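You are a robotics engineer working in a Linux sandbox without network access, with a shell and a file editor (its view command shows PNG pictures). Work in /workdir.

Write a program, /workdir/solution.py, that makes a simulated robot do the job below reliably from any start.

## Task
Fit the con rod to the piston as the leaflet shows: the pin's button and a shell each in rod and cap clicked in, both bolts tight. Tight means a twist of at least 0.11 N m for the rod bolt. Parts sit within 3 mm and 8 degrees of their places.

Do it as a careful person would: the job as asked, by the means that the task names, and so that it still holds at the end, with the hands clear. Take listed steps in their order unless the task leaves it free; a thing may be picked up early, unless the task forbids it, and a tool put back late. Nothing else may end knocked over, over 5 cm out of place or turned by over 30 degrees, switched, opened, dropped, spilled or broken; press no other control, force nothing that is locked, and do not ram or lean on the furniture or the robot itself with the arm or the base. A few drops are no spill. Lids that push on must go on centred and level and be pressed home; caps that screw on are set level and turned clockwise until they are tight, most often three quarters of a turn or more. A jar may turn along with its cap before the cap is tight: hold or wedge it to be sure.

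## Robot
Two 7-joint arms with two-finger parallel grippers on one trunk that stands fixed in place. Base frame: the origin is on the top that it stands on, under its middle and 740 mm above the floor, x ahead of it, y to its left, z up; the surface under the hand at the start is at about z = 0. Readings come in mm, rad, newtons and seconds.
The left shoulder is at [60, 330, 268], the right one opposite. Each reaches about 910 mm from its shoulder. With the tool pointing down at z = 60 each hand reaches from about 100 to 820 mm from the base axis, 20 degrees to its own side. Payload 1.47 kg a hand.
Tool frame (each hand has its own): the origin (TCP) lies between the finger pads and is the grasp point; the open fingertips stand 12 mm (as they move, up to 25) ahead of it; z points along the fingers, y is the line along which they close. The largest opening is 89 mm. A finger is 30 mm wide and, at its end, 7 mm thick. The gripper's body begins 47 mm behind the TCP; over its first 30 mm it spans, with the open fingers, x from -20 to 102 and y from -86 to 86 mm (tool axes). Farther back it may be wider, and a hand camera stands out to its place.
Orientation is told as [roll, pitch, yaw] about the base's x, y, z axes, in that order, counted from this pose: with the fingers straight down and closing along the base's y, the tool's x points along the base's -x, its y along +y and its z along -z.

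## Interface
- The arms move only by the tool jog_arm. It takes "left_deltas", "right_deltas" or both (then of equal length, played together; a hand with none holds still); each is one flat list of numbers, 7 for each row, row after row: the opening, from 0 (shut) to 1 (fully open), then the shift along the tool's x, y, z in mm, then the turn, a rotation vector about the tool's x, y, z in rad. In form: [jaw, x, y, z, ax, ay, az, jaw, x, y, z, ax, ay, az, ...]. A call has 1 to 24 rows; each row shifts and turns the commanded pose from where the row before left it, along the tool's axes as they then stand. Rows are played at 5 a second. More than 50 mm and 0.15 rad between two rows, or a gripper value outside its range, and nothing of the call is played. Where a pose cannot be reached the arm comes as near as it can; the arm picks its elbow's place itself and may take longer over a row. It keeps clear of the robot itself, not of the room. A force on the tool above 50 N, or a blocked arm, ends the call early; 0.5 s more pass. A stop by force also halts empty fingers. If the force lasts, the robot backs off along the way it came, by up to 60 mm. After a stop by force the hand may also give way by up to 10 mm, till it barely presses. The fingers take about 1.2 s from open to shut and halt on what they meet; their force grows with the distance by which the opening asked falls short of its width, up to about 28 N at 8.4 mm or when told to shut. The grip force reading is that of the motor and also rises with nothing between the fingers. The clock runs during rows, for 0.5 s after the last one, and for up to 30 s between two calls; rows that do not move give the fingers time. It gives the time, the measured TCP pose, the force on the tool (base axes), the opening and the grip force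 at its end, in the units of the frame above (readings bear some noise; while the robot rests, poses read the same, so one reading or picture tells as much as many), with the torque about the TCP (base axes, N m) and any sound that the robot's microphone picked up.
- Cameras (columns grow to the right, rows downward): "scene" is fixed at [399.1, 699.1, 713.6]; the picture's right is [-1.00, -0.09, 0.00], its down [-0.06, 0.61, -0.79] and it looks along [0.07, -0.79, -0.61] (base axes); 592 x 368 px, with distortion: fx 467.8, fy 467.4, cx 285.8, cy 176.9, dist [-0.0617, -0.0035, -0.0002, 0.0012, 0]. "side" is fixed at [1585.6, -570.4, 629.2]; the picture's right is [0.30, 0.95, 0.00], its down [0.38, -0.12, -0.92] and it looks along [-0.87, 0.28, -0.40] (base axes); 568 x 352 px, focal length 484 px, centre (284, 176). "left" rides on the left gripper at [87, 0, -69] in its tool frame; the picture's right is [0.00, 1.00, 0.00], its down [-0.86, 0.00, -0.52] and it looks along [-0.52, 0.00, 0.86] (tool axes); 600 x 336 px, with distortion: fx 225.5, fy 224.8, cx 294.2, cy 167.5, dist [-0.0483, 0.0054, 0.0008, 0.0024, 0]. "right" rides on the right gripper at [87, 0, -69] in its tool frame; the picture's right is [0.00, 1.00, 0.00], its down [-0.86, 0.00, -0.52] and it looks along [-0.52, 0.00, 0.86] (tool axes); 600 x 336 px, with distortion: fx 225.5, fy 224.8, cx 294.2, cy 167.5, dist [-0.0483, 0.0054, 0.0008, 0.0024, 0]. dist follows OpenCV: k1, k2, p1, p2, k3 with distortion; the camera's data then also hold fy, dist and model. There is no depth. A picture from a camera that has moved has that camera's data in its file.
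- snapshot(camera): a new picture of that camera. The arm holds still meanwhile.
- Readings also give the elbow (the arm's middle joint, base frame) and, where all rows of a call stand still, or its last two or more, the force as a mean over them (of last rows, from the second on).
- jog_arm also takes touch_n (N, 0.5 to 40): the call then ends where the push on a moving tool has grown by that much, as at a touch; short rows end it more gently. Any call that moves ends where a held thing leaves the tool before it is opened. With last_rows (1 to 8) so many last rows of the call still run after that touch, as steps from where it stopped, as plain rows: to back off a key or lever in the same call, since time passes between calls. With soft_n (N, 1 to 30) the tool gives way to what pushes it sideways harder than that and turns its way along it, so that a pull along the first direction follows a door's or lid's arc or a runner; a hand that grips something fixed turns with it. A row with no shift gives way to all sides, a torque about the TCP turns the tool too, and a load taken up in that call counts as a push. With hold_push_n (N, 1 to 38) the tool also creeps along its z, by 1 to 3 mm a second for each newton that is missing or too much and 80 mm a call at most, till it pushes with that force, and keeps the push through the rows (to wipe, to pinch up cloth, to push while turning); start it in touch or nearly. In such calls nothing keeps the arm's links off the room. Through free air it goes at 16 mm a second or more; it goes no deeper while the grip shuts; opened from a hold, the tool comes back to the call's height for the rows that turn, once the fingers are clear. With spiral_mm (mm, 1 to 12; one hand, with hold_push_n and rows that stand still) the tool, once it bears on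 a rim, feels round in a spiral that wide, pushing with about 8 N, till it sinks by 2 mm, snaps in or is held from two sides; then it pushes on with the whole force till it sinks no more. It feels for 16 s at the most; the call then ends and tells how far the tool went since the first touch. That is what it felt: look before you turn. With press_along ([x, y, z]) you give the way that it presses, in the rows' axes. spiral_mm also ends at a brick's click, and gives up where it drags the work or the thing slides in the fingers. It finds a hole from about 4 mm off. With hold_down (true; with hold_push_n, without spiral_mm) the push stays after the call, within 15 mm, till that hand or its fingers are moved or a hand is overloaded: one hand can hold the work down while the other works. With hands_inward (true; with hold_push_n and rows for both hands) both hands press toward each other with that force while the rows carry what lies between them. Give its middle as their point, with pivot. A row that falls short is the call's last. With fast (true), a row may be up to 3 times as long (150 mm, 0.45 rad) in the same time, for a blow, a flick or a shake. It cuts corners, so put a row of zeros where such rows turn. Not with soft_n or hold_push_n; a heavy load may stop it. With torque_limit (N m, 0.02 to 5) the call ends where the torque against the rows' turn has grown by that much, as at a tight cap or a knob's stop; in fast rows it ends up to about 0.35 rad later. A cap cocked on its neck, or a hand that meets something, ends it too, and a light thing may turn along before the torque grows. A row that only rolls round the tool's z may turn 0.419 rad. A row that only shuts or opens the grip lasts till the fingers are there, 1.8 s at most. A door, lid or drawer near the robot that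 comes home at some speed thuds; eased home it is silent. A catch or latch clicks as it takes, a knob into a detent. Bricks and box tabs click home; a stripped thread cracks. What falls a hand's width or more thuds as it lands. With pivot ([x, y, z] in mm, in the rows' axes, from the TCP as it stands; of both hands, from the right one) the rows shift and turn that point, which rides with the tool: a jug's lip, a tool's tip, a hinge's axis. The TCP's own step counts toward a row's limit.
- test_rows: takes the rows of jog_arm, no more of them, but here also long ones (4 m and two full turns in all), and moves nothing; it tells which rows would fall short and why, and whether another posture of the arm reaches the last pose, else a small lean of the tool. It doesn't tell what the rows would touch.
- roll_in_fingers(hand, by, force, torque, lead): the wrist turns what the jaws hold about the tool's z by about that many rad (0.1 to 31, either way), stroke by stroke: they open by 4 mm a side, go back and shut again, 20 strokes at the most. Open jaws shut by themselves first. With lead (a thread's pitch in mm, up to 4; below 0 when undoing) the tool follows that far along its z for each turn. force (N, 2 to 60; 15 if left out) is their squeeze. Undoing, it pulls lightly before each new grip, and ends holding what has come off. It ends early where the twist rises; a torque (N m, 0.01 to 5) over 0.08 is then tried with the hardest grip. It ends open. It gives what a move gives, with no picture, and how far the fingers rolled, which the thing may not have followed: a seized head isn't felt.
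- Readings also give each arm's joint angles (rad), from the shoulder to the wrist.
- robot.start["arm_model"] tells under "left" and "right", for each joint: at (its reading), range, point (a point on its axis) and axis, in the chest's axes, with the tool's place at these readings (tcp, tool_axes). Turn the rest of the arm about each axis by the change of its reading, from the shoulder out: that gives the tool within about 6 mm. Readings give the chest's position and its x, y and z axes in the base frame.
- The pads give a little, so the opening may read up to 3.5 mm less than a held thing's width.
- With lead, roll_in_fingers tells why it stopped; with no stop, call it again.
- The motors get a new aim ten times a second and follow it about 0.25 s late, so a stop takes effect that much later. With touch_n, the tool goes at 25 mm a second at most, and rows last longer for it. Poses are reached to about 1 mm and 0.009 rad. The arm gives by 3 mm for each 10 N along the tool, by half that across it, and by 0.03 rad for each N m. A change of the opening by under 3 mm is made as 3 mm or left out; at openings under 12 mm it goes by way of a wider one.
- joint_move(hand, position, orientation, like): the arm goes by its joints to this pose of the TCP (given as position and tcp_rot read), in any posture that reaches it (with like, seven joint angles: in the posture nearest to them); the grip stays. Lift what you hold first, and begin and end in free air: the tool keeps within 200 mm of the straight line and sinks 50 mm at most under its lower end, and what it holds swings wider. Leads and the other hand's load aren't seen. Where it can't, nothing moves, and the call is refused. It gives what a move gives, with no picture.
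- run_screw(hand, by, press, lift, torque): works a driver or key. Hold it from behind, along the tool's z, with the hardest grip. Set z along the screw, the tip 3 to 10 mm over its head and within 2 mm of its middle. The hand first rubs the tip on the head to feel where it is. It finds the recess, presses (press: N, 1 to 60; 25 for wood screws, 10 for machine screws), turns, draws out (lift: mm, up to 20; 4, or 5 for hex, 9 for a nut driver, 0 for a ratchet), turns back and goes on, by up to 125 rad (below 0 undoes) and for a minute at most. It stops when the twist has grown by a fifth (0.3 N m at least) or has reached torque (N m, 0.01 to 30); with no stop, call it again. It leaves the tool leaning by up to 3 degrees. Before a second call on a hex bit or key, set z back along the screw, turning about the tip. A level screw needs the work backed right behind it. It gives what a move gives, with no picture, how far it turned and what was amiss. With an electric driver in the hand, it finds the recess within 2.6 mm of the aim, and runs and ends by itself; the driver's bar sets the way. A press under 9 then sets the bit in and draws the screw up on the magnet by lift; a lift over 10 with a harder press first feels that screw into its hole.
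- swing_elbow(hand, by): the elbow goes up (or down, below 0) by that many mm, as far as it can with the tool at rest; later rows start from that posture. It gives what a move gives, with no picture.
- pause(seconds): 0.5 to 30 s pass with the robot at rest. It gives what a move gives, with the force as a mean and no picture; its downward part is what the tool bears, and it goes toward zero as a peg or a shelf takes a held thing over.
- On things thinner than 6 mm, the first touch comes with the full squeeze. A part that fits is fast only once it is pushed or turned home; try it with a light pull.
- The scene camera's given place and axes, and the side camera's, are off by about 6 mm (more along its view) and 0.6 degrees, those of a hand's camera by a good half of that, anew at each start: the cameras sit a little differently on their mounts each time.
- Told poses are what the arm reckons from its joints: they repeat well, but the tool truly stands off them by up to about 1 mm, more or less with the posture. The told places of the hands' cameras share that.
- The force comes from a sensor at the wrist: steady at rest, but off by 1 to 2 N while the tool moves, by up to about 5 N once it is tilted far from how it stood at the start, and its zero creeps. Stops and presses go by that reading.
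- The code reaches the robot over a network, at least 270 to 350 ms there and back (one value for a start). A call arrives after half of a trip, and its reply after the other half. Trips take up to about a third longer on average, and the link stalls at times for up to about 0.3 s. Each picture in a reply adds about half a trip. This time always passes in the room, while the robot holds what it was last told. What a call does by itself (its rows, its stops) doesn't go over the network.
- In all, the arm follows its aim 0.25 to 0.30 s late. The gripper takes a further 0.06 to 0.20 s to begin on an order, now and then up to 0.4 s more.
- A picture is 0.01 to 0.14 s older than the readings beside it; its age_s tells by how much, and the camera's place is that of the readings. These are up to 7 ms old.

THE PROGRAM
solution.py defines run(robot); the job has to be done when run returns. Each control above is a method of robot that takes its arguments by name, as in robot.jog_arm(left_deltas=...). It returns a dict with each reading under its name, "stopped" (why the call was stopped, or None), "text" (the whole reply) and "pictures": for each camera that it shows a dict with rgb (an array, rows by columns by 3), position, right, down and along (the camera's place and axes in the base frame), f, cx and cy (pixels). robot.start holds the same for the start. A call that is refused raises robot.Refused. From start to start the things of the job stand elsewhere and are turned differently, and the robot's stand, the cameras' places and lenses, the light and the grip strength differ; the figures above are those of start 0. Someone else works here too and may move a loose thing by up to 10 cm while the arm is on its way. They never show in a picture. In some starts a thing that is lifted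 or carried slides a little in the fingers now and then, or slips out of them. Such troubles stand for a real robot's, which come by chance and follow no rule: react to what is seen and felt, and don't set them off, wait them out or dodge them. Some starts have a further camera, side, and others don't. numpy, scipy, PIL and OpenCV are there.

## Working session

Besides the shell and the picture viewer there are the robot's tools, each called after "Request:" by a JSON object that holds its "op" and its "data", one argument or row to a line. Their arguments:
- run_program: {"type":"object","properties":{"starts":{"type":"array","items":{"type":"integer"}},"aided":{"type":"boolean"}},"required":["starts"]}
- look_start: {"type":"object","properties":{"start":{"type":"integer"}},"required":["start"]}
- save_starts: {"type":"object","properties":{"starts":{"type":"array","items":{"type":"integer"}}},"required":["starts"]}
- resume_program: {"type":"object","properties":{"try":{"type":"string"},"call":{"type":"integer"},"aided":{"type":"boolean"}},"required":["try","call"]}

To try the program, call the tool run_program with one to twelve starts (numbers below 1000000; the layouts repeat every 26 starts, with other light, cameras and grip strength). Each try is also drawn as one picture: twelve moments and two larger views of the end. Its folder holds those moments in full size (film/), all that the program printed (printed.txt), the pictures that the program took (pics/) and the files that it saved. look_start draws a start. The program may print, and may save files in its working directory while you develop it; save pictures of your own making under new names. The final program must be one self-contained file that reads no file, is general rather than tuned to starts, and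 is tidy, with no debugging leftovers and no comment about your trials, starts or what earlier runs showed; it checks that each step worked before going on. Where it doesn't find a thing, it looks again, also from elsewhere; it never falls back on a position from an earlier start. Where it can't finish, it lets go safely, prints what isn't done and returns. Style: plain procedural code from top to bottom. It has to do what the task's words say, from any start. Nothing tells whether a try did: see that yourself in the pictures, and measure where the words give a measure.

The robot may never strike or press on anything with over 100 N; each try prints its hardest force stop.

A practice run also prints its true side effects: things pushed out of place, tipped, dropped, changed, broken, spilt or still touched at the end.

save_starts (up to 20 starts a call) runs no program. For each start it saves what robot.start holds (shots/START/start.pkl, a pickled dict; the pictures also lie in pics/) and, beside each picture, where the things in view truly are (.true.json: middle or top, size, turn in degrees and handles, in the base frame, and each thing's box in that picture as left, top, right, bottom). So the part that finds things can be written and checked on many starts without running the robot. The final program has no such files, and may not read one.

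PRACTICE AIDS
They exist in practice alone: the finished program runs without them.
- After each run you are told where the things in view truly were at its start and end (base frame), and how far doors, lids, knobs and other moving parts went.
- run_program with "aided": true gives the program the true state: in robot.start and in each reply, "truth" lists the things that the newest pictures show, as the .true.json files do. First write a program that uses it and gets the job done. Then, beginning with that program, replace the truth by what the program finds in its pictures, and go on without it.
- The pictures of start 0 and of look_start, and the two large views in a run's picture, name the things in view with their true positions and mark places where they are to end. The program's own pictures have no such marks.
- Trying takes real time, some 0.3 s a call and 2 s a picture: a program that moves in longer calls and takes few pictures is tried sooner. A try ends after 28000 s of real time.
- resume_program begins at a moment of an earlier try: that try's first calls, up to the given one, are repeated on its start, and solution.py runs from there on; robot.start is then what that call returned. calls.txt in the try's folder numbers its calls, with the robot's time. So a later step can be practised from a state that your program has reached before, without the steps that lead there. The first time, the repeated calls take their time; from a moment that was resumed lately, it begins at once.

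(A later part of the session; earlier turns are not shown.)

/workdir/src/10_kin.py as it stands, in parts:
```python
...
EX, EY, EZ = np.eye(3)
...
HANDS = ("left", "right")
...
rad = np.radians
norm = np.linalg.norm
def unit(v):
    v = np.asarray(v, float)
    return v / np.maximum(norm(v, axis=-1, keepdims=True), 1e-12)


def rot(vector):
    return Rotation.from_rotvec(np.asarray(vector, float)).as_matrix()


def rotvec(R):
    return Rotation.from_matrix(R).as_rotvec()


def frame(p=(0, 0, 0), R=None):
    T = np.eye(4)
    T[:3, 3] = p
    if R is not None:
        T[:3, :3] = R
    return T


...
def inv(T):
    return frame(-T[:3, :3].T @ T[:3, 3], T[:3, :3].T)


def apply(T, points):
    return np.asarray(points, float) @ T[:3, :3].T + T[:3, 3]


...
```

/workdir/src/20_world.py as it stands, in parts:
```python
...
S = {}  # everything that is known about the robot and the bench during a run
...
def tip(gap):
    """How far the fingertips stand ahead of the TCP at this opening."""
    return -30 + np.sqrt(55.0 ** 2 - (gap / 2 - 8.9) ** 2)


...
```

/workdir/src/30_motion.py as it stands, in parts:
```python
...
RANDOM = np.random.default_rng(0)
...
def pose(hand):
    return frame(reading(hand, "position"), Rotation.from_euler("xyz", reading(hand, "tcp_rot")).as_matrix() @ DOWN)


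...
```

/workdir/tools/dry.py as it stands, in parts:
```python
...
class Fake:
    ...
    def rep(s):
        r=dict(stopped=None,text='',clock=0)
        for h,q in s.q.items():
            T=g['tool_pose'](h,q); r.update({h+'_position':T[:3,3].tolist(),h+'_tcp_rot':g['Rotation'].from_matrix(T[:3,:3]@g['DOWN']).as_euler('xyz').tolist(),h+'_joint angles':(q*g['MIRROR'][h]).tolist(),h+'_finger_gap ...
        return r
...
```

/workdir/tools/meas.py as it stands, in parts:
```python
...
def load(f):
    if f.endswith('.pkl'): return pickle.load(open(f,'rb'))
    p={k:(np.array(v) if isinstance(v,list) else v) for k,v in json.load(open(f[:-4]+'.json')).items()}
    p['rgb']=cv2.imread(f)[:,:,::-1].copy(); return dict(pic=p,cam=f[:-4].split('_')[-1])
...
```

View /workdir/v/a.png

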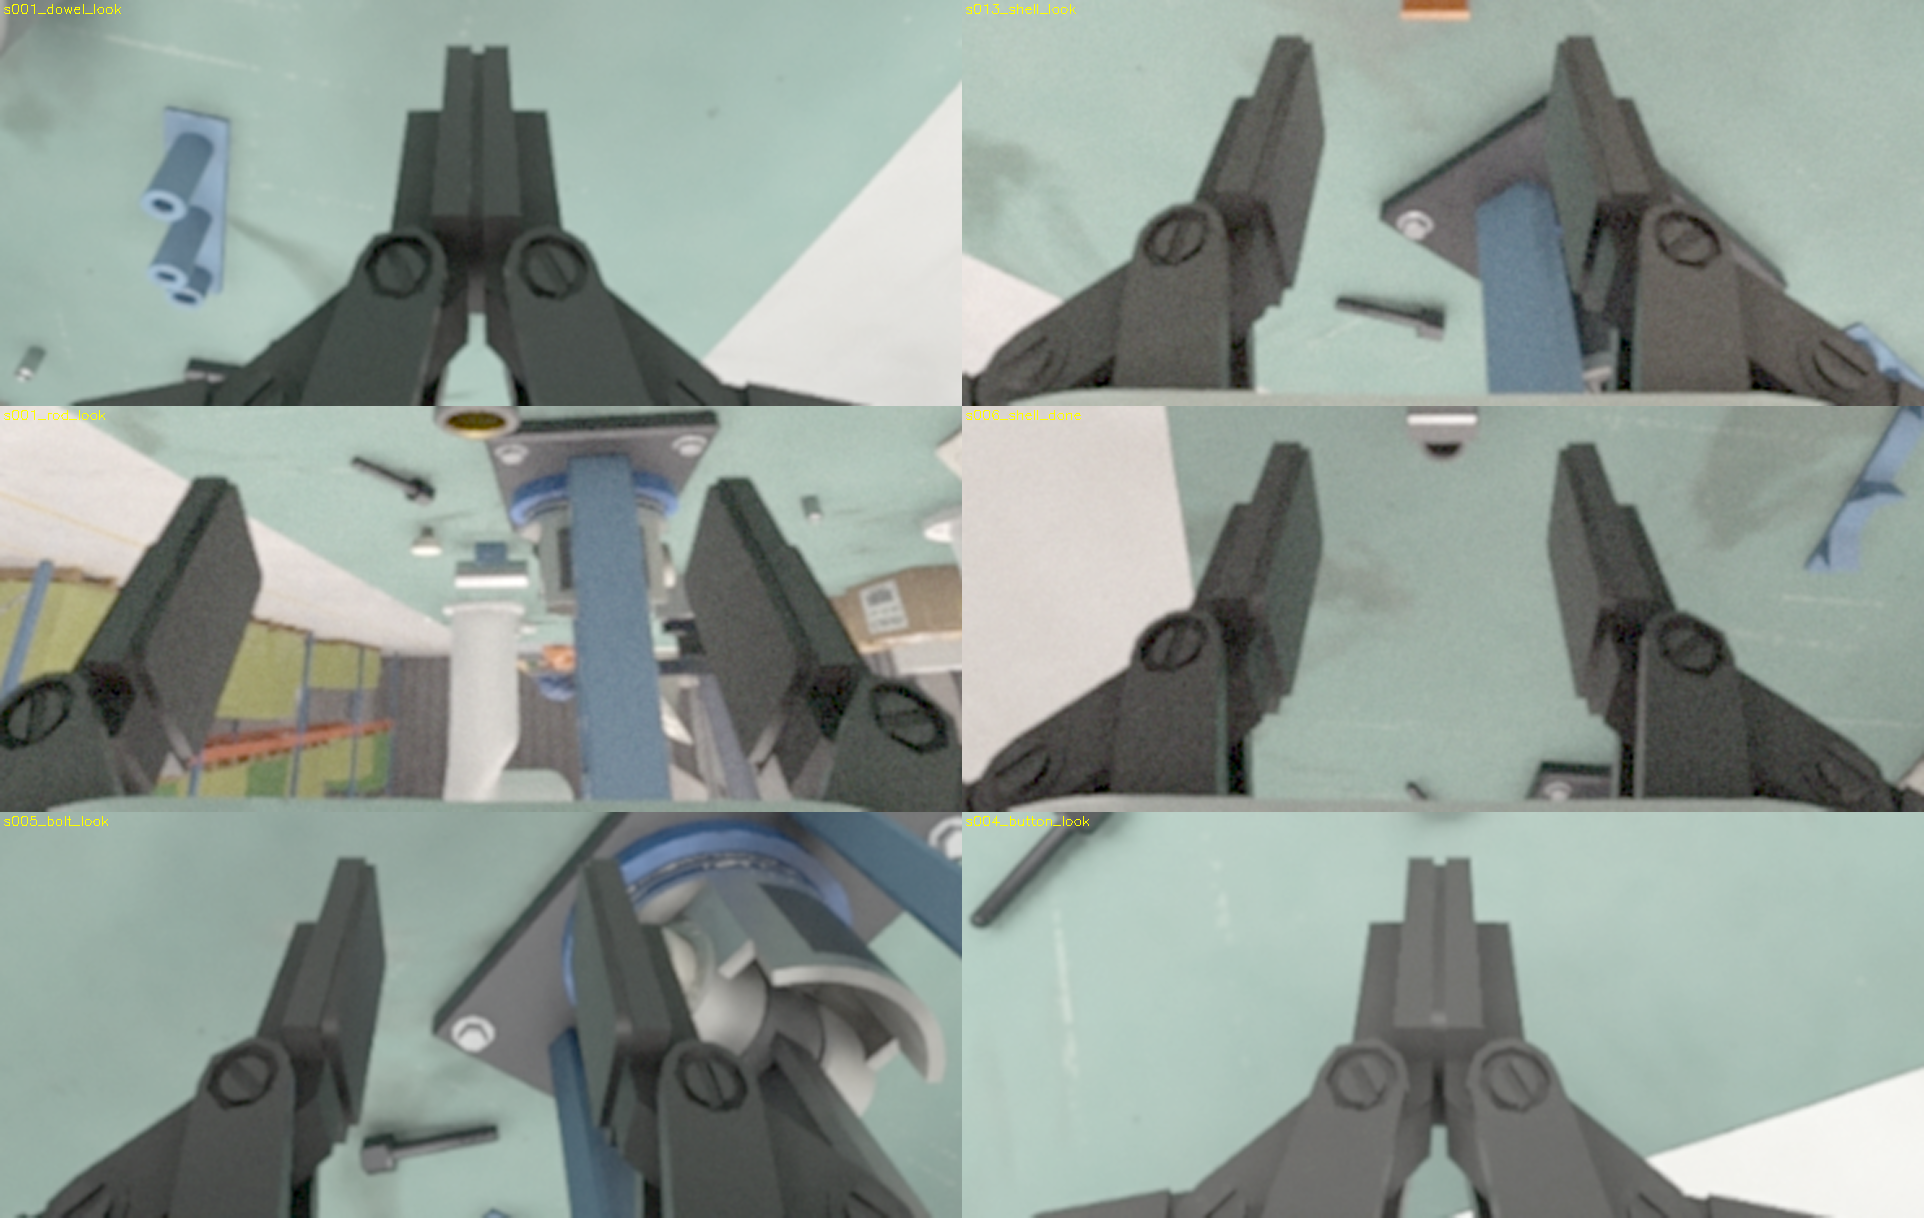

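```bash
cd /workdir; cat > src/40_fit.py <<'E'


# ----------------------------------------------------------------------------------------------
# Shapes, and fitting their edges to pictures. A shape is a set of prisms with points on their edges.
# ----------------------------------------------------------------------------------------------
ALONG_X = frame(R=np.array([[0.0, 0, 1], [1, 0, 0], [0, 1, 0]]))  # for prisms drawn in (y, z)
ALONG_Y = frame(R=np.array([[1.0, 0, 0], [0, 0, -1], [0, 1, 0]]))  # for prisms drawn in (x, z)


def arc(radius, first, last, centre=(0, 0), step=15):
    angles = rad(np.linspace(first, last, int(np.ceil(abs(last - first) / step)) + 1))
    return np.add(centre, radius * np.c_[np.cos(angles), np.sin(angles)])


def circle(radius, centre=(0, 0), step=15):
    return arc(radius, 0, 360, centre, step)[:-1]


def prism(T, low, high, outline, *holes):
    """The outline with its holes, drawn out from low to high along the z axis of T."""
    loops = []
    for loop, sense in [(outline, 1)] + [(hole, -1) for hole in holes]:
        loop = np.array(loop, float)
        area = np.sum(loop[:, 0] * np.roll(loop[:, 1], -1) - loop[:, 1] * np.roll(loop[:, 0], -1))
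        loops.append(loop if area * sense > 0 else loop[::-1])
    return {"T": T, "low": min(low, high), "high": max(low, high), "loops": loops,
            "a": np.concatenate(loops), "b": np.concatenate([np.roll(loop, -1, axis=0) for loop in loops])}


def cuboid(xs, ys, zs):
    return prism(np.eye(4), *zs, [(xs[0], ys[0]), (xs[1], ys[0]), (xs[1], ys[1]), (xs[0], ys[1])])


def tube(low, high, radius, bore=0, centre=(0, 0)):
    return prism(np.eye(4), low, high, circle(radius, centre), *([circle(bore, centre)] if bore else []))


def placed(T, prisms):
    return [{**p, "T": T @ p["T"]} for p in prisms]


def within(p, xy):
    """Which points lie inside the outline of a prism."""
    a, b = p["a"], p["b"]
    spans = (a[:, 1] > xy[:, 1:]) != (b[:, 1] > xy[:, 1:])
    slope = (b[:, 0] - a[:, 0]) / np.where(a[:, 1] == b[:, 1], 1, b[:, 1] - a[:, 1])
    return np.sum(spans & (xy[:, :1] < a[:, 0] + (xy[:, 1:] - a[:, 1]) * slope), axis=1) % 2 == 1


def buried(prisms, points):
    inside = np.zeros(len(points), bool)
    for p in prisms:
        local = apply(inv(p["T"]), points)
        near = (local[:, 2] > p["low"]) & (local[:, 2] < p["high"])
        inside[near] |= within(p, local[near, :2])
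    return inside


def hidden(prisms, points, eye):
    """Which points the prisms hide from an eye."""
    covered = np.zeros(len(points), bool)
    for p in prisms:
        back = inv(p["T"])
        local = apply(back, points)
        ray = apply(back, eye) - local
        ends = np.sort((np.array([p["low"], p["high"]]) - local[:, 2:]) / (ray[:, 2:] + 1e-9), axis=1).clip(0, 1)
        start, end = local[:, :2] + ends[:, :1] * ray[:, :2], local[:, :2] + ends[:, 1:] * ray[:, :2]
        near = (~covered & (ends[:, 0] < ends[:, 1]) & (np.maximum(start, end) > p["a"].min(axis=0)).all(axis=1)
                & (np.minimum(start, end) < p["a"].max(axis=0)).all(axis=1))
        if near.any():
            start, way, side = start[near], (end - start)[near], p["b"] - p["a"]
            dx, dy = p["a"][:, 0] - start[:, :1], p["a"][:, 1] - start[:, 1:]
            cross = way[:, :1] * side[:, 1] - way[:, 1:] * side[:, 0] + 1e-12
            s, t = (dx * side[:, 1] - dy * side[:, 0]) / cross, (dx * way[:, 1:] - dy * way[:, :1]) / cross
            covered[near] = ((s > 0) & (s < 1) & (t >= 0) & (t < 1)).any(axis=1) | within(p, start)
    return covered


def shape(prisms, spacing=1.5):
    """Prisms with points on their edges: each with the edge's direction and the normals of its two faces."""
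    rows = []
    for p in prisms:
        own, length = [], p["high"] - p["low"]
        count = max(1, int(length / spacing))
        levels = p["low"] + (np.arange(count) + 0.5) / count * length
        for loop in p["loops"]:
            sides = np.c_[np.roll(loop, -1, axis=0) - loop, np.zeros(len(loop))]
            ways = unit(sides)
            normals = np.cross(ways, EZ)
            for i, corner in enumerate(loop):
                count = max(1, int(norm(sides[i]) / spacing))
                for level, face in ((p["low"], -EZ), (p["high"], EZ)):
                    own += [[np.r_[corner, level] + sides[i] * (k + 0.5) / count, ways[i], normals[i], face] for k in range(count)]
                own += [[np.r_[corner, level], EZ, normals[i - 1], normals[i]] for level in levels]
        own = np.array(own) @ p["T"][:3, :3].T
        own[:, 0] += p["T"][:3, 3]
        rows.append(own)
    rows = np.concatenate(rows)
    rows = rows[np.random.default_rng(0).permutation(len(rows))]
    sharp = np.sum(rows[:, 2] * rows[:, 3], axis=1) < 0.75
    aside = 0.2 * (rows[:, 2] - rows[:, 3])
    seam = sharp & (buried(prisms, rows[:, 0] + aside) | buried(prisms, rows[:, 0] - aside))
    return {"prisms": prisms, "edges": rows[~seam], "sharp": sharp[~seam]}


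def read_picture(picture, camera):
    """A picture with its camera's pose and lens, ready for fitting."""
    rgb = picture["rgb"].astype(np.float32)
    soft = cv2.GaussianBlur(rgb, (0, 0), 1.0)
    gx, gy = cv2.Sobel(soft, -1, 1, 0, scale=1 / 8), cv2.Sobel(soft, -1, 0, 1, scale=1 / 8)
    xx, xy, yy = (gx * gx).sum(axis=2), (gx * gy).sum(axis=2), (gy * gy).sum(axis=2)
    return {"rgb": rgb, "camera": camera, "slants": np.dstack([xx, xy, yy]) / (xx + yy + 40)[..., None],
            "focal": np.array([picture["f"], picture.get("fy", picture["f"])]), "centre": np.array([picture["cx"], picture["cy"]]),
            "dist": np.array(picture.get("dist", np.zeros(5)))}


def distort(view, xy):
    k1, k2, p1, p2, k3 = view["dist"]
    x, y = xy[..., 0], xy[..., 1]
    r = np.minimum(x * x + y * y, 3.5)
    gain = 1 + r * (k1 + r * (k2 + r * k3))
    return np.stack([x * gain + 2 * p1 * x * y + p2 * (r + 2 * x * x), y * gain + p1 * (r + 2 * y * y) + 2 * p2 * x * y], axis=-1)


def project(view, points):
    """Pixels of points; those behind the camera fall far outside the picture."""
    local = apply(inv(view["camera"]), points)
    xy = np.clip(local[..., :2] / np.maximum(local[..., 2:], 1e-3), -8, 8)
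    return distort(view, xy) * view["focal"] + view["centre"]


def sight(view, pixels, height):
    """Where the rays through pixels meet the level plane at this height."""
    xy = wanted = (np.asarray(pixels, float) - view["centre"]) / view["focal"]
    for _ in range(6):
        xy = xy + wanted - distort(view, xy)
    rays = np.concatenate([xy, np.ones(xy.shape[:-1] + (1,))], axis=-1) @ view["camera"][:3, :3].T
    eye = view["camera"][:3, 3]
    return eye + rays * (height - eye[2]) / np.minimum(rays[..., 2:], -1e-3)


def framed(view, pixels, margin=2):
    return np.all((pixels > margin) & (pixels < np.array(view["rgb"].shape[1::-1]) - 1 - margin), axis=-1)


def sample(image, pixels):
    """Image values at pixels (n x m x 2); zero outside the image."""
    pixels = pixels.astype(np.float32)
    return cv2.remap(image, pixels[..., 0], pixels[..., 1], cv2.INTER_LINEAR)


def silhouette(view, prisms):
    """The pixels that the prisms cover."""
    mask = np.zeros(view["rgb"].shape[:2], np.uint8)
    for p in prisms:
        ends = [np.c_[xy, np.full(len(xy), z)] for xy, z in ((p["a"], p["low"]), (p["b"], p["low"]), (p["b"], p["high"]), (p["a"], p["high"]))]
        points = apply(p["T"], np.stack(ends, axis=1))
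        ahead = apply(inv(view["camera"]), points)[..., 2] > 5
        walls = np.round(project(view, points) * 16).astype(np.int32)
        for wall in walls[ahead.all(axis=1)]:
            cv2.fillConvexPoly(mask, wall, 1, shift=4)
        for end in (0, 3):
            if ahead[:, end].all():
                cv2.fillPoly(mask, np.split(walls[:, end].copy(), np.cumsum([len(loop) for loop in p["loops"]])[:-1]), 1, shift=4)
    return mask


def seen_edges(view, model, T, cover=()):
    """The points on the shape's edges that the view shows, about one in 2 x 2 pixels: places, pixels and normals."""
    eye = apply(inv(T), view["camera"][:3, 3])
    edges = model["edges"]
    facing = np.sum((eye - edges[:, :1]) * edges[:, 2:], axis=2) > 0
    edges = edges[np.where(model["sharp"], facing.any(axis=1), facing[:, 0] != facing[:, 1])]
    pixels = project(view, apply(T, edges[:, 0]))
    inside = framed(view, pixels, 4)
    edges, pixels = edges[inside], pixels[inside]
    lifted = edges[:, 0] + 0.15 * unit(edges[:, 2] + edges[:, 3])
    free = ~hidden(model["prisms"] + placed(inv(T), cover), lifted, eye)
    edges, pixels = edges[free], pixels[free]
    first = np.unique((pixels // 2) @ [1, 1000], return_index=True)[1]
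    edges, pixels = edges[first], pixels[first]
    points = apply(T, edges[:, 0])
    way = unit(project(view, points + 0.1 * edges[:, 1] @ T[:3, :3].T) - pixels)
    return points, pixels, way[:, ::-1] * [1, -1]


def edge_offsets(view, pixels, normals, reach):
    """How far along each normal the picture's nearest edge lies, and how clear it is (0 to 1)."""
    steps = np.arange(-reach - 1.5, reach + 1.51, 0.5)
    line = pixels[:, None] + steps[:, None] * normals[:, None]
    aside = normals[:, None, ::-1] * [1, -1]
    profile = sum(sample(view["rgb"], line + s * aside) for s in (-1, 0, 1)) / 3
    slope = norm(profile[:, 4:] + profile[:, 3:-1] - profile[:, 1:-3] - profile[:, :-4], axis=2) / 3
    before, middle, after, steps = slope[:, :-2], slope[:, 1:-1], slope[:, 2:], steps[3:-3]
    clear = np.where((middle >= before) & (middle > after), middle ** 2 / (middle ** 2 + 100), 0)
    best = np.arange(len(pixels)), np.argmax(np.sqrt(middle) * clear * np.exp(-(steps / reach) ** 2), axis=1)
    fine = 0.25 * (before[best] - after[best]) / np.minimum(before[best] - 2 * middle[best] + after[best], -1e-6)
    return steps[best[1]] + fine.clip(-0.3, 0.3), clear[best]


def freedoms(R, shifts, turns):
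    """The ways that a pose may be off: along and about the axes of R, by about so many mm and degrees."""
    ways = np.zeros((6, 6))
    ways[:3, :3], ways[3:, 3:] = R.T * np.array(shifts)[:, None], R.T * rad(turns)[:, None]
    return ways[np.r_[shifts, turns] > 0]


def fit(sights, T, ways, pivot=(0, 0, 0), search=True):
    """Fits a pose to sights, each a (view, shape, prisms that stand in the way).

    The pose turns about its point `pivot`. Gives it with the share of the shape's edges that were found."""
    middle, amount = apply(T, pivot), np.zeros(len(ways))
    for spread, reach in ([(1.0, 0), (0.3, 0)] if search else []) + [(0, 2.5), (0, 2.0), (0, 1.5), (0, None)]:
        move = amount @ ways
        now = frame(middle + move[:3], rot(move[3:])) @ frame(-middle) @ T
        seen = []
        for view, model, cover in sights:
            points, pixels, normals = seen_edges(view, model, now, cover)
            if len(points):
                speed = ways[:, :3] + np.cross(ways[:, 3:], (points - middle - move[:3])[:, None])
                seen.append((view, pixels, normals, (project(view, points[:, None] + 0.01 * speed) - pixels[:, None]) * 100))
        if sum(len(s[1]) for s in seen) < 8:
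            return now, 0.0
        if spread:
            tries = RANDOM.normal(size=(int(1500 * spread), len(ways))) * spread
            tries[0] = 0
            worth = []
            for view, pixels, normals, motion in seen:
                some = slice(None, None, len(pixels) // 200 + 1)
                x, y = normals[some].T
                slants = sample(view["slants"], pixels[some] + np.tensordot(tries, motion[some], (1, 1)))
                worth.append(np.sum(slants * np.c_[x * x - 0.4 * y * y, 2.8 * x * y, y * y - 0.4 * x * x].astype(np.float32), axis=2))
            amount = amount + tries[np.argmax(np.hstack(worth).mean(axis=1) - 0.006 * np.sum((amount + tries) ** 2, axis=1))]
            continue
        offset, clear = np.hstack([edge_offsets(view, pixels, normals, reach or 1.5) for view, pixels, normals, _ in seen])
        if reach is None:
            return now, float(np.mean(clear * np.exp(-(offset / 0.9) ** 2)))
        J = np.concatenate([np.sum(motion * normals[:, None], axis=2) for _, _, normals, motion in seen])
        step = np.zeros(len(ways))
        for _ in range(4):
            weight = clear / (1 + ((offset - J @ step) / (0.3 * reach)) ** 2) * min(1.0, 150 / len(J))
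            step = np.linalg.solve(J.T @ (J * weight[:, None]) + np.eye(len(ways)), J.T @ (weight * offset) - amount)
        amount = amount + step
E
cat > tools/lib.py <<'E'
import pickle,json,sys,os,glob,time
for f in sorted(glob.glob('/workdir/src/[1-5]*.py')): exec(compile(open(f).read(),f,'exec'))
np.set_printoptions(precision=2,suppress=True,linewidth=170)
def camT(p): return frame(p['position'],Rotation.from_matrix(np.stack([p['right'],p['down'],p['along']],1)).as_matrix())
def ld(pat):
    f=glob.glob(pat if pat.startswith(('/','runs')) else 'runs/%s_*/s%s*.pkl'%tuple(pat.split(':')))[0]
    d=pickle.load(open(f,'rb')); d['name']=f; return d
def draw(view,items,scale=3,g=0.7,crop=None,pad=25):
    im=(255*(view['rgb'][:,:,::-1]/255.).clip(0,1)**g).astype(np.uint8)
    px=[seen_edges(view,m,T,c)[1] for m,T,c in items]
    if crop is None:
        a=np.concatenate(px) if px and sum(map(len,px)) else np.array([[0,0],[600,336]]); crop=[*np.maximum(a.min(0)-pad,0).astype(int),*(a.max(0)+pad).astype(int)]
    im=cv2.resize(im[crop[1]:crop[3],crop[0]:crop[2]],None,fx=scale,fy=scale,interpolation=cv2.INTER_CUBIC)
    for k,p in enumerate(px):
        for x,y in (p-crop[:2]+0.5)*scale: cv2.circle(im,(int(x),int(y)),0 if scale<3 else 1,[(0,0,255),(0,255,255),(255,0,255),(255,255,0)][k%4],-1)
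    return im
def label(im,t): cv2.putText(im,t,(2,12),0,0.42,(0,0,0),3); cv2.putText(im,t,(2,12),0,0.42,(0,255,255),1); return im
def sheet(ims,out,width=1900):
    rows=[[]]
    for i in ims:
        if rows[-1] and sum(j.shape[1]+3 for j in rows[-1])+i.shape[1]>width: rows.append([])
        rows[-1].append(i)
    def hcat(ims):
        h=max(i.shape[0] for i in ims); return np.hstack([np.pad(i,((0,h-i.shape[0]),(0,3),(0,0))) for i in ims])
    rows=[hcat(r) for r in rows]; w=max(r.shape[1] for r in rows)
    cv2.imwrite(out,np.vstack([np.pad(r,((0,3),(0,w-r.shape[1]),(0,0))) for r in rows]))
def vec2T(x): return frame(x[:3],rot(np.array(x[3:6])))
def T2vec(T): return np.r_[T[:3,3],np.degrees(rotvec(T[:3,:3]))]
F0=frame([382.3,-183.8,0],rot(EZ*rad(135)))
E
cat > tools/t1.py <<'E'
exec(open('/workdir/tools/lib.py').read())
def fingers(gap,D):
    y,t=gap/2,tip(gap); out=[]
    for s in (-1,1):
        out+=[cuboid((-D['rw'],D['rw']),(s*y,s*(y+D['rt'])),(t-D['rl'],t-D['r0'])),cuboid((-D['pw'],D['pw']),(s*(y+D['rt']),s*(y+D['pt'])),(t-D['pl'],t)),
              cuboid((-D['bw'],D['bw']),(s*(y+D['pt']),s*(y+D['bt'])),(t-D['pl'],t-D['b0'])),
              prism(ALONG_X,-D['lw'],D['lw'],circle(D['lr'],(s*(y+D['ly']),t-D['lz'])))]
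    return out
D=dict(rw=14.5,rt=1.5,rl=37.5,r0=0.5,pw=15,pt=6,pl=38,bw=12,bt=11.5,b0=10,lw=14,lr=7,ly=11,lz=46)
if __name__=='__main__':
  ims=[]
  for n in ['013:001','013:013','008:001','014:006','015:005','009:004']:
    d=ld(n); h=d['cam']; C=inv(d['pose'][h])@camT(d['pic']); v=read_picture(d['pic'],C)
    m=shape(fingers(d['gap'][h],D)); t0=time.time()
    T,q=fit([(v,m,[])],np.eye(4),freedoms(C[:3,:3],(3,3,3),(.35,.35,.35)),C[:3,3])
    print(n,h,d['gap'][h],T2vec(C),T2vec(inv(C)@inv(T)@C),round(q,2),time.time()-t0)
    ims.append(draw(v,[(m,T,[])],scale=3,g=.5,crop=[140,180,450,336]))
  sheet(ims,'v/a.png')
E
python3 tools/t1.py
```

```text
013:001 left 0.0 [ 86.16  -0.1  -68.9  -24.43 -24.46  87.63] [ 0.83 -1.8   5.67  0.09 -0.04 -0.06] 0.21 0.04262399673461914
013:013 right 49.2 [ 85.91  -0.01 -69.7  -24.23 -24.38  87.59] [ 1.47  0.13 -1.34  0.03  0.14 -0.01] 0.31 0.03505396842956543
008:001 right 88.8 [ 86.74  -0.66 -69.76 -24.39 -24.4   87.48] [ 1.99  0.07 -1.7  -0.09  0.09 -0.02] 0.29 0.028973817825317383
014:006 right 49.9 [ 86.42  -0.21 -69.78 -24.28 -24.37  87.66] [ 1.81  0.31 -0.58  0.04  0.07 -0.04] 0.32 0.030938386917114258
015:005 left 39.6 [ 86.73   0.6  -68.95 -24.38 -24.39  87.68] [ 0.11 -0.55  4.49  0.04 -0.02 -0.03] 0.28 0.031870365142822266
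009:004 left 0.0 [ 86.38  -0.52 -69.03 -24.48 -24.48  87.55] [ 1.08 -1.7   3.68  0.12 -0.01 -0.04] 0.2 0.0294492244720459
```

View /workdir/v/a.png

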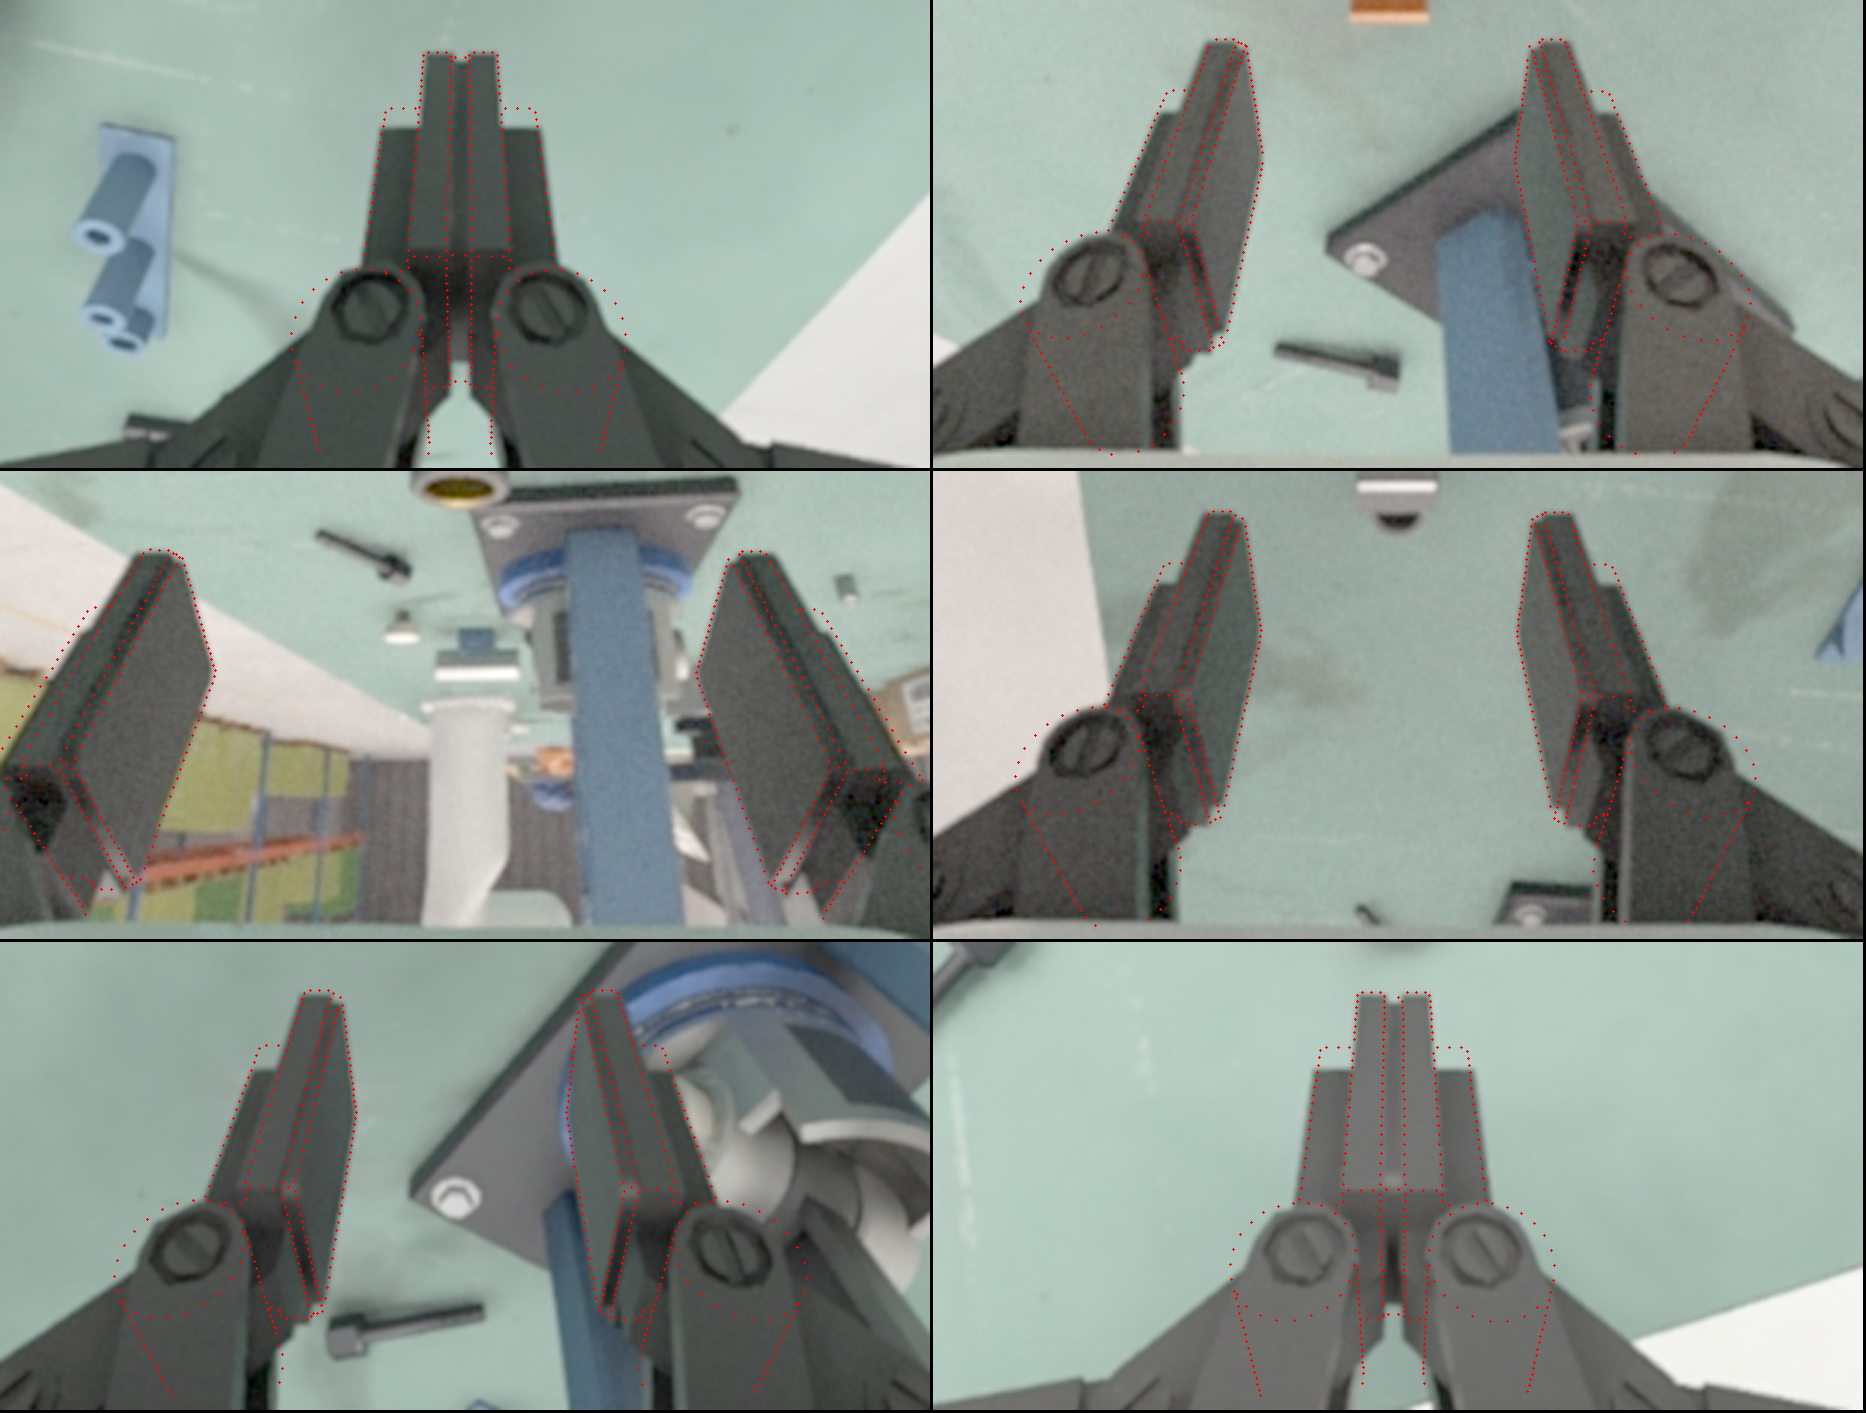

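```bash
cd /workdir; cat > tools/t2.py <<'E'
exec(open('/workdir/tools/lib.py').read())
for h in HANDS:
    L=[]
    for f in sorted(glob.glob('runs/01[3-6]*/s0*.pkl')+glob.glob('runs/00[89]*/s0*.pkl')):
        d=pickle.load(open(f,'rb'))
        if d['cam']==h: L.append(T2vec(inv(d['pose'][h])@camT(d['pic'])))
    L=np.array(L); print(h,len(L),np.median(L,0),L.std(0))
print({k:v for k,v in d['pic'].items() if k!='rgb'})
np.set_printoptions(precision=3)
for n in range(8):
    s=pickle.load(open(f'shots/{n}/start.pkl','rb')); S['reply']=s
    print(n,[T2vec(inv(pose(h))@camT(s['pictures'][h])) for h in HANDS], s['left_position'],s['left_tcp_rot'],s['right_position'],s['right_tcp_rot'])
E
python3 tools/t2.py
```

```text
left 39 [ 86.93   0.3  -68.94 -24.37 -24.4   87.63] [0.38 0.4  0.25 0.05 0.07 0.04]
right 28 [ 86.49  -0.2  -69.63 -24.34 -24.38  87.61] [0.24 0.33 0.4  0.09 0.06 0.05]
{'position': array([ 330.5, -254.6,  322.6]), 'right': array([-0.52,  0.85, -0.  ]), 'down': array([0.72, 0.45, 0.53]), 'along': array([ 0.45,  0.27, -0.85]), 'f': 225.5, 'cx': 294.2, 'cy': 167.5, 'fy': 224.8, 'dist': array([-0.05,  0.01,  0.  ,  0.  ,  0.  ]), 'model': 'radial', 'age_s': 0.027}
0 [array([ 86.4  ,  -0.3  , -68.8  , -24.423, -24.498,  87.621]), array([ 87.   ,   0.1  , -69.6  , -24.423, -24.461,  87.582])] [527.7, 2.7, 303.0] [0.0, 0.0, 0.0] [362.8, -386.9, 340.8] [0.0, 0.0, 0.0]
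1 [array([ 87.163,  -0.125, -68.874, -24.41 , -24.397,  87.629]), array([ 86.639,   0.1  , -69.327, -24.474, -24.455,  87.599])] [463.1, -1.3, 352.0] [0.0, -0.002, 0.002] [412.5, -489.8, 329.5] [0.0, 0.002, 0.0]
2 [array([ 87.   ,  -0.3  , -68.6  , -24.388, -24.406,  87.539]), array([ 86.539,  -0.262, -69.228, -24.342, -24.408,  87.59 ])] [315.8, -53.7, 373.2] [0.0, 0.0, 0.0] [378.6, -483.3, 291.4] [0.002, 0.002, 0.0]
3 [array([ 87.038,   0.   , -68.826, -24.402, -24.415,  87.607]), array([ 86.3  ,  -0.2  , -69.5  , -24.372, -24.409,  87.604])] [462.5, -9.7, 300.4] [0.0, 0.002, 0.0] [386.3, -510.7, 290.2] [0.0, 0.0, 0.0]
4 [array([ 87.3  ,   0.1  , -68.8  , -24.492, -24.435,  87.559]), array([ 86.5  ,  -0.139, -69.4  , -24.522, -24.404,  87.56 ])] [461.6, 34.1, 243.0] [0.0, 0.0, 0.0] [427.4, -364.1, 293.9] [-0.002, 0.0, 0.0]
5 [array([ 87.1  ,   0.9  , -68.6  , -24.445, -24.478,  87.596]), array([ 86.9  ,  -0.3  , -69.4  , -24.385, -24.447,  87.592])] [319.1, -30.1, 373.1] [0.0, 0.0, 0.0] [343.5, -310.1, 373.0] [0.0, 0.0, 0.0]
6 [array([ 88.063,  -0.5  , -68.376, -24.305, -24.403,  87.62 ]), array([ 86.339,   0.   , -69.627, -24.38 , -24.446,  87.618])] [389.8, -40.3, 324.1] [0.0, -0.002, 0.0] [416.8, -494.6, 353.6] [0.0, 0.002, 0.0]
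7 [array([ 86.901,   0.375, -68.801, -24.444, -24.387,  87.577]), array([ 86.801,  -0.226, -69.5  , -24.323, -24.316,  87.57 ])] [461.4, -33.7, 243.7] [-0.002, 0.0, -0.001] [454.3, -451.5, 269.6] [0.0, 0.0, 0.002]
```

```bash
cd /workdir; cat >> tools/lib.py <<'E'
from scipy.spatial import cKDTree
from scipy.optimize import least_squares
NOM=frame([86.9,0,-69.2],rot(rad([-24.4,-24.4,87.6])))
def adjust(P,sig,obs,rounds=(3,2.5,2,1.5),quiet=False):
    """P: dict of numbers; sig: prior sigma of the free ones; obs: list of (view, f) with f(P)->(camera, model, T, cover)"""
    names=list(sig); x0=np.array([P[n] for n in names],float); sg=np.array([sig[n] for n in names]); x=x0.copy()
    for reach in rounds:
        cur={**P,**dict(zip(names,x))}; Js=[];rs=[];ws=[]
        for v,f in obs:
            used=set()
            class Spy(dict):
                def __getitem__(s,k): used.add(k); return dict.__getitem__(s,k)
            C,m,T,cov=f(Spy(cur)); v['camera']=C; pts,px,n=seen_edges(v,m,T,cov)
            if len(pts)<5: continue
            off,cl=edge_offsets(v,px,n,reach); J=np.zeros((len(px),len(names)))
            loc=apply(inv(T),pts); i0=cKDTree(m['edges'][:,0]).query(loc)[1]; tang=m['edges'][i0,1]
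            key=np.c_[loc,0.7*(m['edges'][i0,2]+m['edges'][i0,3])]
            for j,nm in enumerate(names):
                if nm not in used: continue
                e=min(0.05,sg[j]*0.1); C2,m2,T2,_=f({**cur,nm:cur[nm]+e}); v['camera']=C2
                if m2 is m: l2=loc
                else:
                    dd,i=cKDTree(np.c_[m2['edges'][:,0],0.7*(m2['edges'][:,2]+m2['edges'][:,3])]).query(key); dl=m2['edges'][i,0]-loc; dl-=np.sum(dl*tang,1)[:,None]*tang
                    dl[norm(dl,axis=1)>4*e]=0; l2=loc+dl
                J[:,j]=np.sum((project(v,apply(T2,l2))-px)*n,1)/e
            v['camera']=C; Js.append(J); rs.append(off); ws.append(cl*min(1,150/len(cl)))
        J=np.concatenate(Js)*sg; r=np.concatenate(rs); w0=np.concatenate(ws); st=np.zeros(len(x))
        for _ in range(5):
            w=w0/(1+((r-J@st)/(0.3*reach))**2); H=J.T@(J*w[:,None])+np.eye(len(x)); st=np.linalg.solve(H,J.T@(w*r)-(x-x0)/sg)
        x=x+st*sg
    sd=np.sqrt(np.diag(np.linalg.inv(H)))*sg
    if not quiet: print('  '.join(f'{n}={a:.2f}±{b:.2f}' for n,a,b in zip(names,x,sd) if not n.startswith('_')), 'rms',np.sqrt(np.sum(w*r*r)/w.sum()).round(2))
    return {**P,**dict(zip(names,x))}
_cache={}
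def cached(fn,*a,spacing=1.5):
    k=(fn.__name__,)+tuple(a)
    if k not in _cache:
        if len(_cache)>400: _cache.clear()
        _cache[k]=shape(fn(*a),spacing)
    return _cache[k]
def six(P,k): return frame([P[k+str(i)] for i in range(3)],rot(rad([P[k+str(i)] for i in range(3,6)])))
def add6(P,sig,k,st,sr,val=(0,)*6):
    for i,s in enumerate(list(np.broadcast_to(st,3))+list(np.broadcast_to(sr,3))):
        P[k+str(i)]=val[i]
        if s>0: sig[k+str(i)]=s
def mountP(P,k): D=six(P,k); return frame(NOM[:3,3]+D[:3,3],D[:3,:3]@NOM[:3,:3])
E
cat > tools/t1.py <<'E'
exec(open('/workdir/tools/lib.py').read())
def fing(gap,rw,rt,rl,r0,pw,pt,pl,bw,bt,b0,t0):
    y,t=gap/2,tip(gap)+t0; out=[]
    for s in (-1,1):
        out+=[cuboid((-rw,rw),(s*y,s*(y+rt)),(t-rl,t-r0)),cuboid((-pw,pw),(s*(y+rt),s*(y+pt)),(t-pl,t)),cuboid((-bw,bw),(s*(y+pt),s*(y+bt)),(t-pl-20,t-b0))]
    return out
def link(gap): return [prism(ALONG_X,-15,15,circle(9,(s*(gap/2+11),tip(gap)-48))) for s in (-1,1)]+[cuboid((-15,15),(-90,90),(-70,tip(gap)-44))]
P=dict(rw=14.5,rt=1.5,rl=37.5,r0=0.5,pw=15,pt=6,pl=38,bw=9,bt=11.5,b0=12,t0=0); keys=list(P)
sig=dict(rw=.5,rt=.3,rl=1,r0=.5,pw=.3,pt=.5,pl=1,bw=3,bt=1,b0=3)
add6(P,sig,'left',3,.3,(.5,-.8,3.5,0,0,0)); add6(P,sig,'right',3,.3,(1,0,-1.5,0,0,0))
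obs=[]; L=[]
for f in sorted(glob.glob('runs/00[5-9]*/s0*.pkl')+glob.glob('runs/01[3-6]*/s0*.pkl')):
    d=pickle.load(open(f,'rb')); h=d['cam']
    if h not in HANDS or any(k in f for k in ('held','pre','_in','shown','taken','_at','over','cap_t','home','rolled')): continue
    if d['pic']['along'][2]>-0.8: continue
    g=d['gap'][h] if isinstance(d['gap'],dict) else d['gap']
    def fn(P,h=h,g=g): return mountP(P,h),cached(fing,g,*[P[k] for k in keys]),np.eye(4),link(g)
    obs.append((read_picture(d['pic'],NOM),fn)); L.append((f[5:8]+f[-16:-4],h,g))
print(len(obs),[(h[0],round(g)) for _,h,g in L])
P=adjust(P,sig,obs,(4,3,3,2,2,1.5))
ims=[]
for (v,fn),l in list(zip(obs,L))[::max(1,len(obs)//6)][:6]:
    C,m,T,c=fn(P); v['camera']=C; ims.append(label(draw(v,[(m,T,c)],scale=3,g=.5,crop=[140,180,450,336]),str(l)))
sheet(ims,'v/a.png')
E
python3 tools/t1.py
```

```text
35 [('l', 60), ('l', 40), ('l', 24), ('l', 10), ('l', 0), ('r', 89), ('r', 89), ('l', 89), ('l', 89), ('l', 89), ('l', 89), ('l', 89), ('l', 89), ('l', 89), ('l', 89), ('l', 89), ('l', 89), ('r', 34), ('l', 0), ('l', 0), ('l', 22), ('l', 50), ('r', 34), ('r', 22), ('r', 49), ('r', 49), ('r', 30), ('r', 50), ('r', 50), ('r', 30), ('r', 50), ('r', 50), ('l', 40), ('l', 40), ('l', 40)]
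rw=14.67±0.40  rt=-0.08±0.03  rl=36.53±0.35  r0=-0.51±0.14  pw=14.74±0.05  pt=7.08±0.05  pl=37.67±0.12  bw=7.26±0.15  bt=13.68±0.07  b0=9.77±0.20  left0=-1.86±0.16  left1=0.56±0.12  left2=4.42±0.25  left3=0.14±0.05  left4=0.30±0.13  left5=-0.12±0.05  right0=-0.72±0.22  right1=1.45±0.17  right2=-1.50±0.30  right3=-0.03±0.07  right4=0.27±0.16  right5=-0.11±0.07 rms 0.36
```

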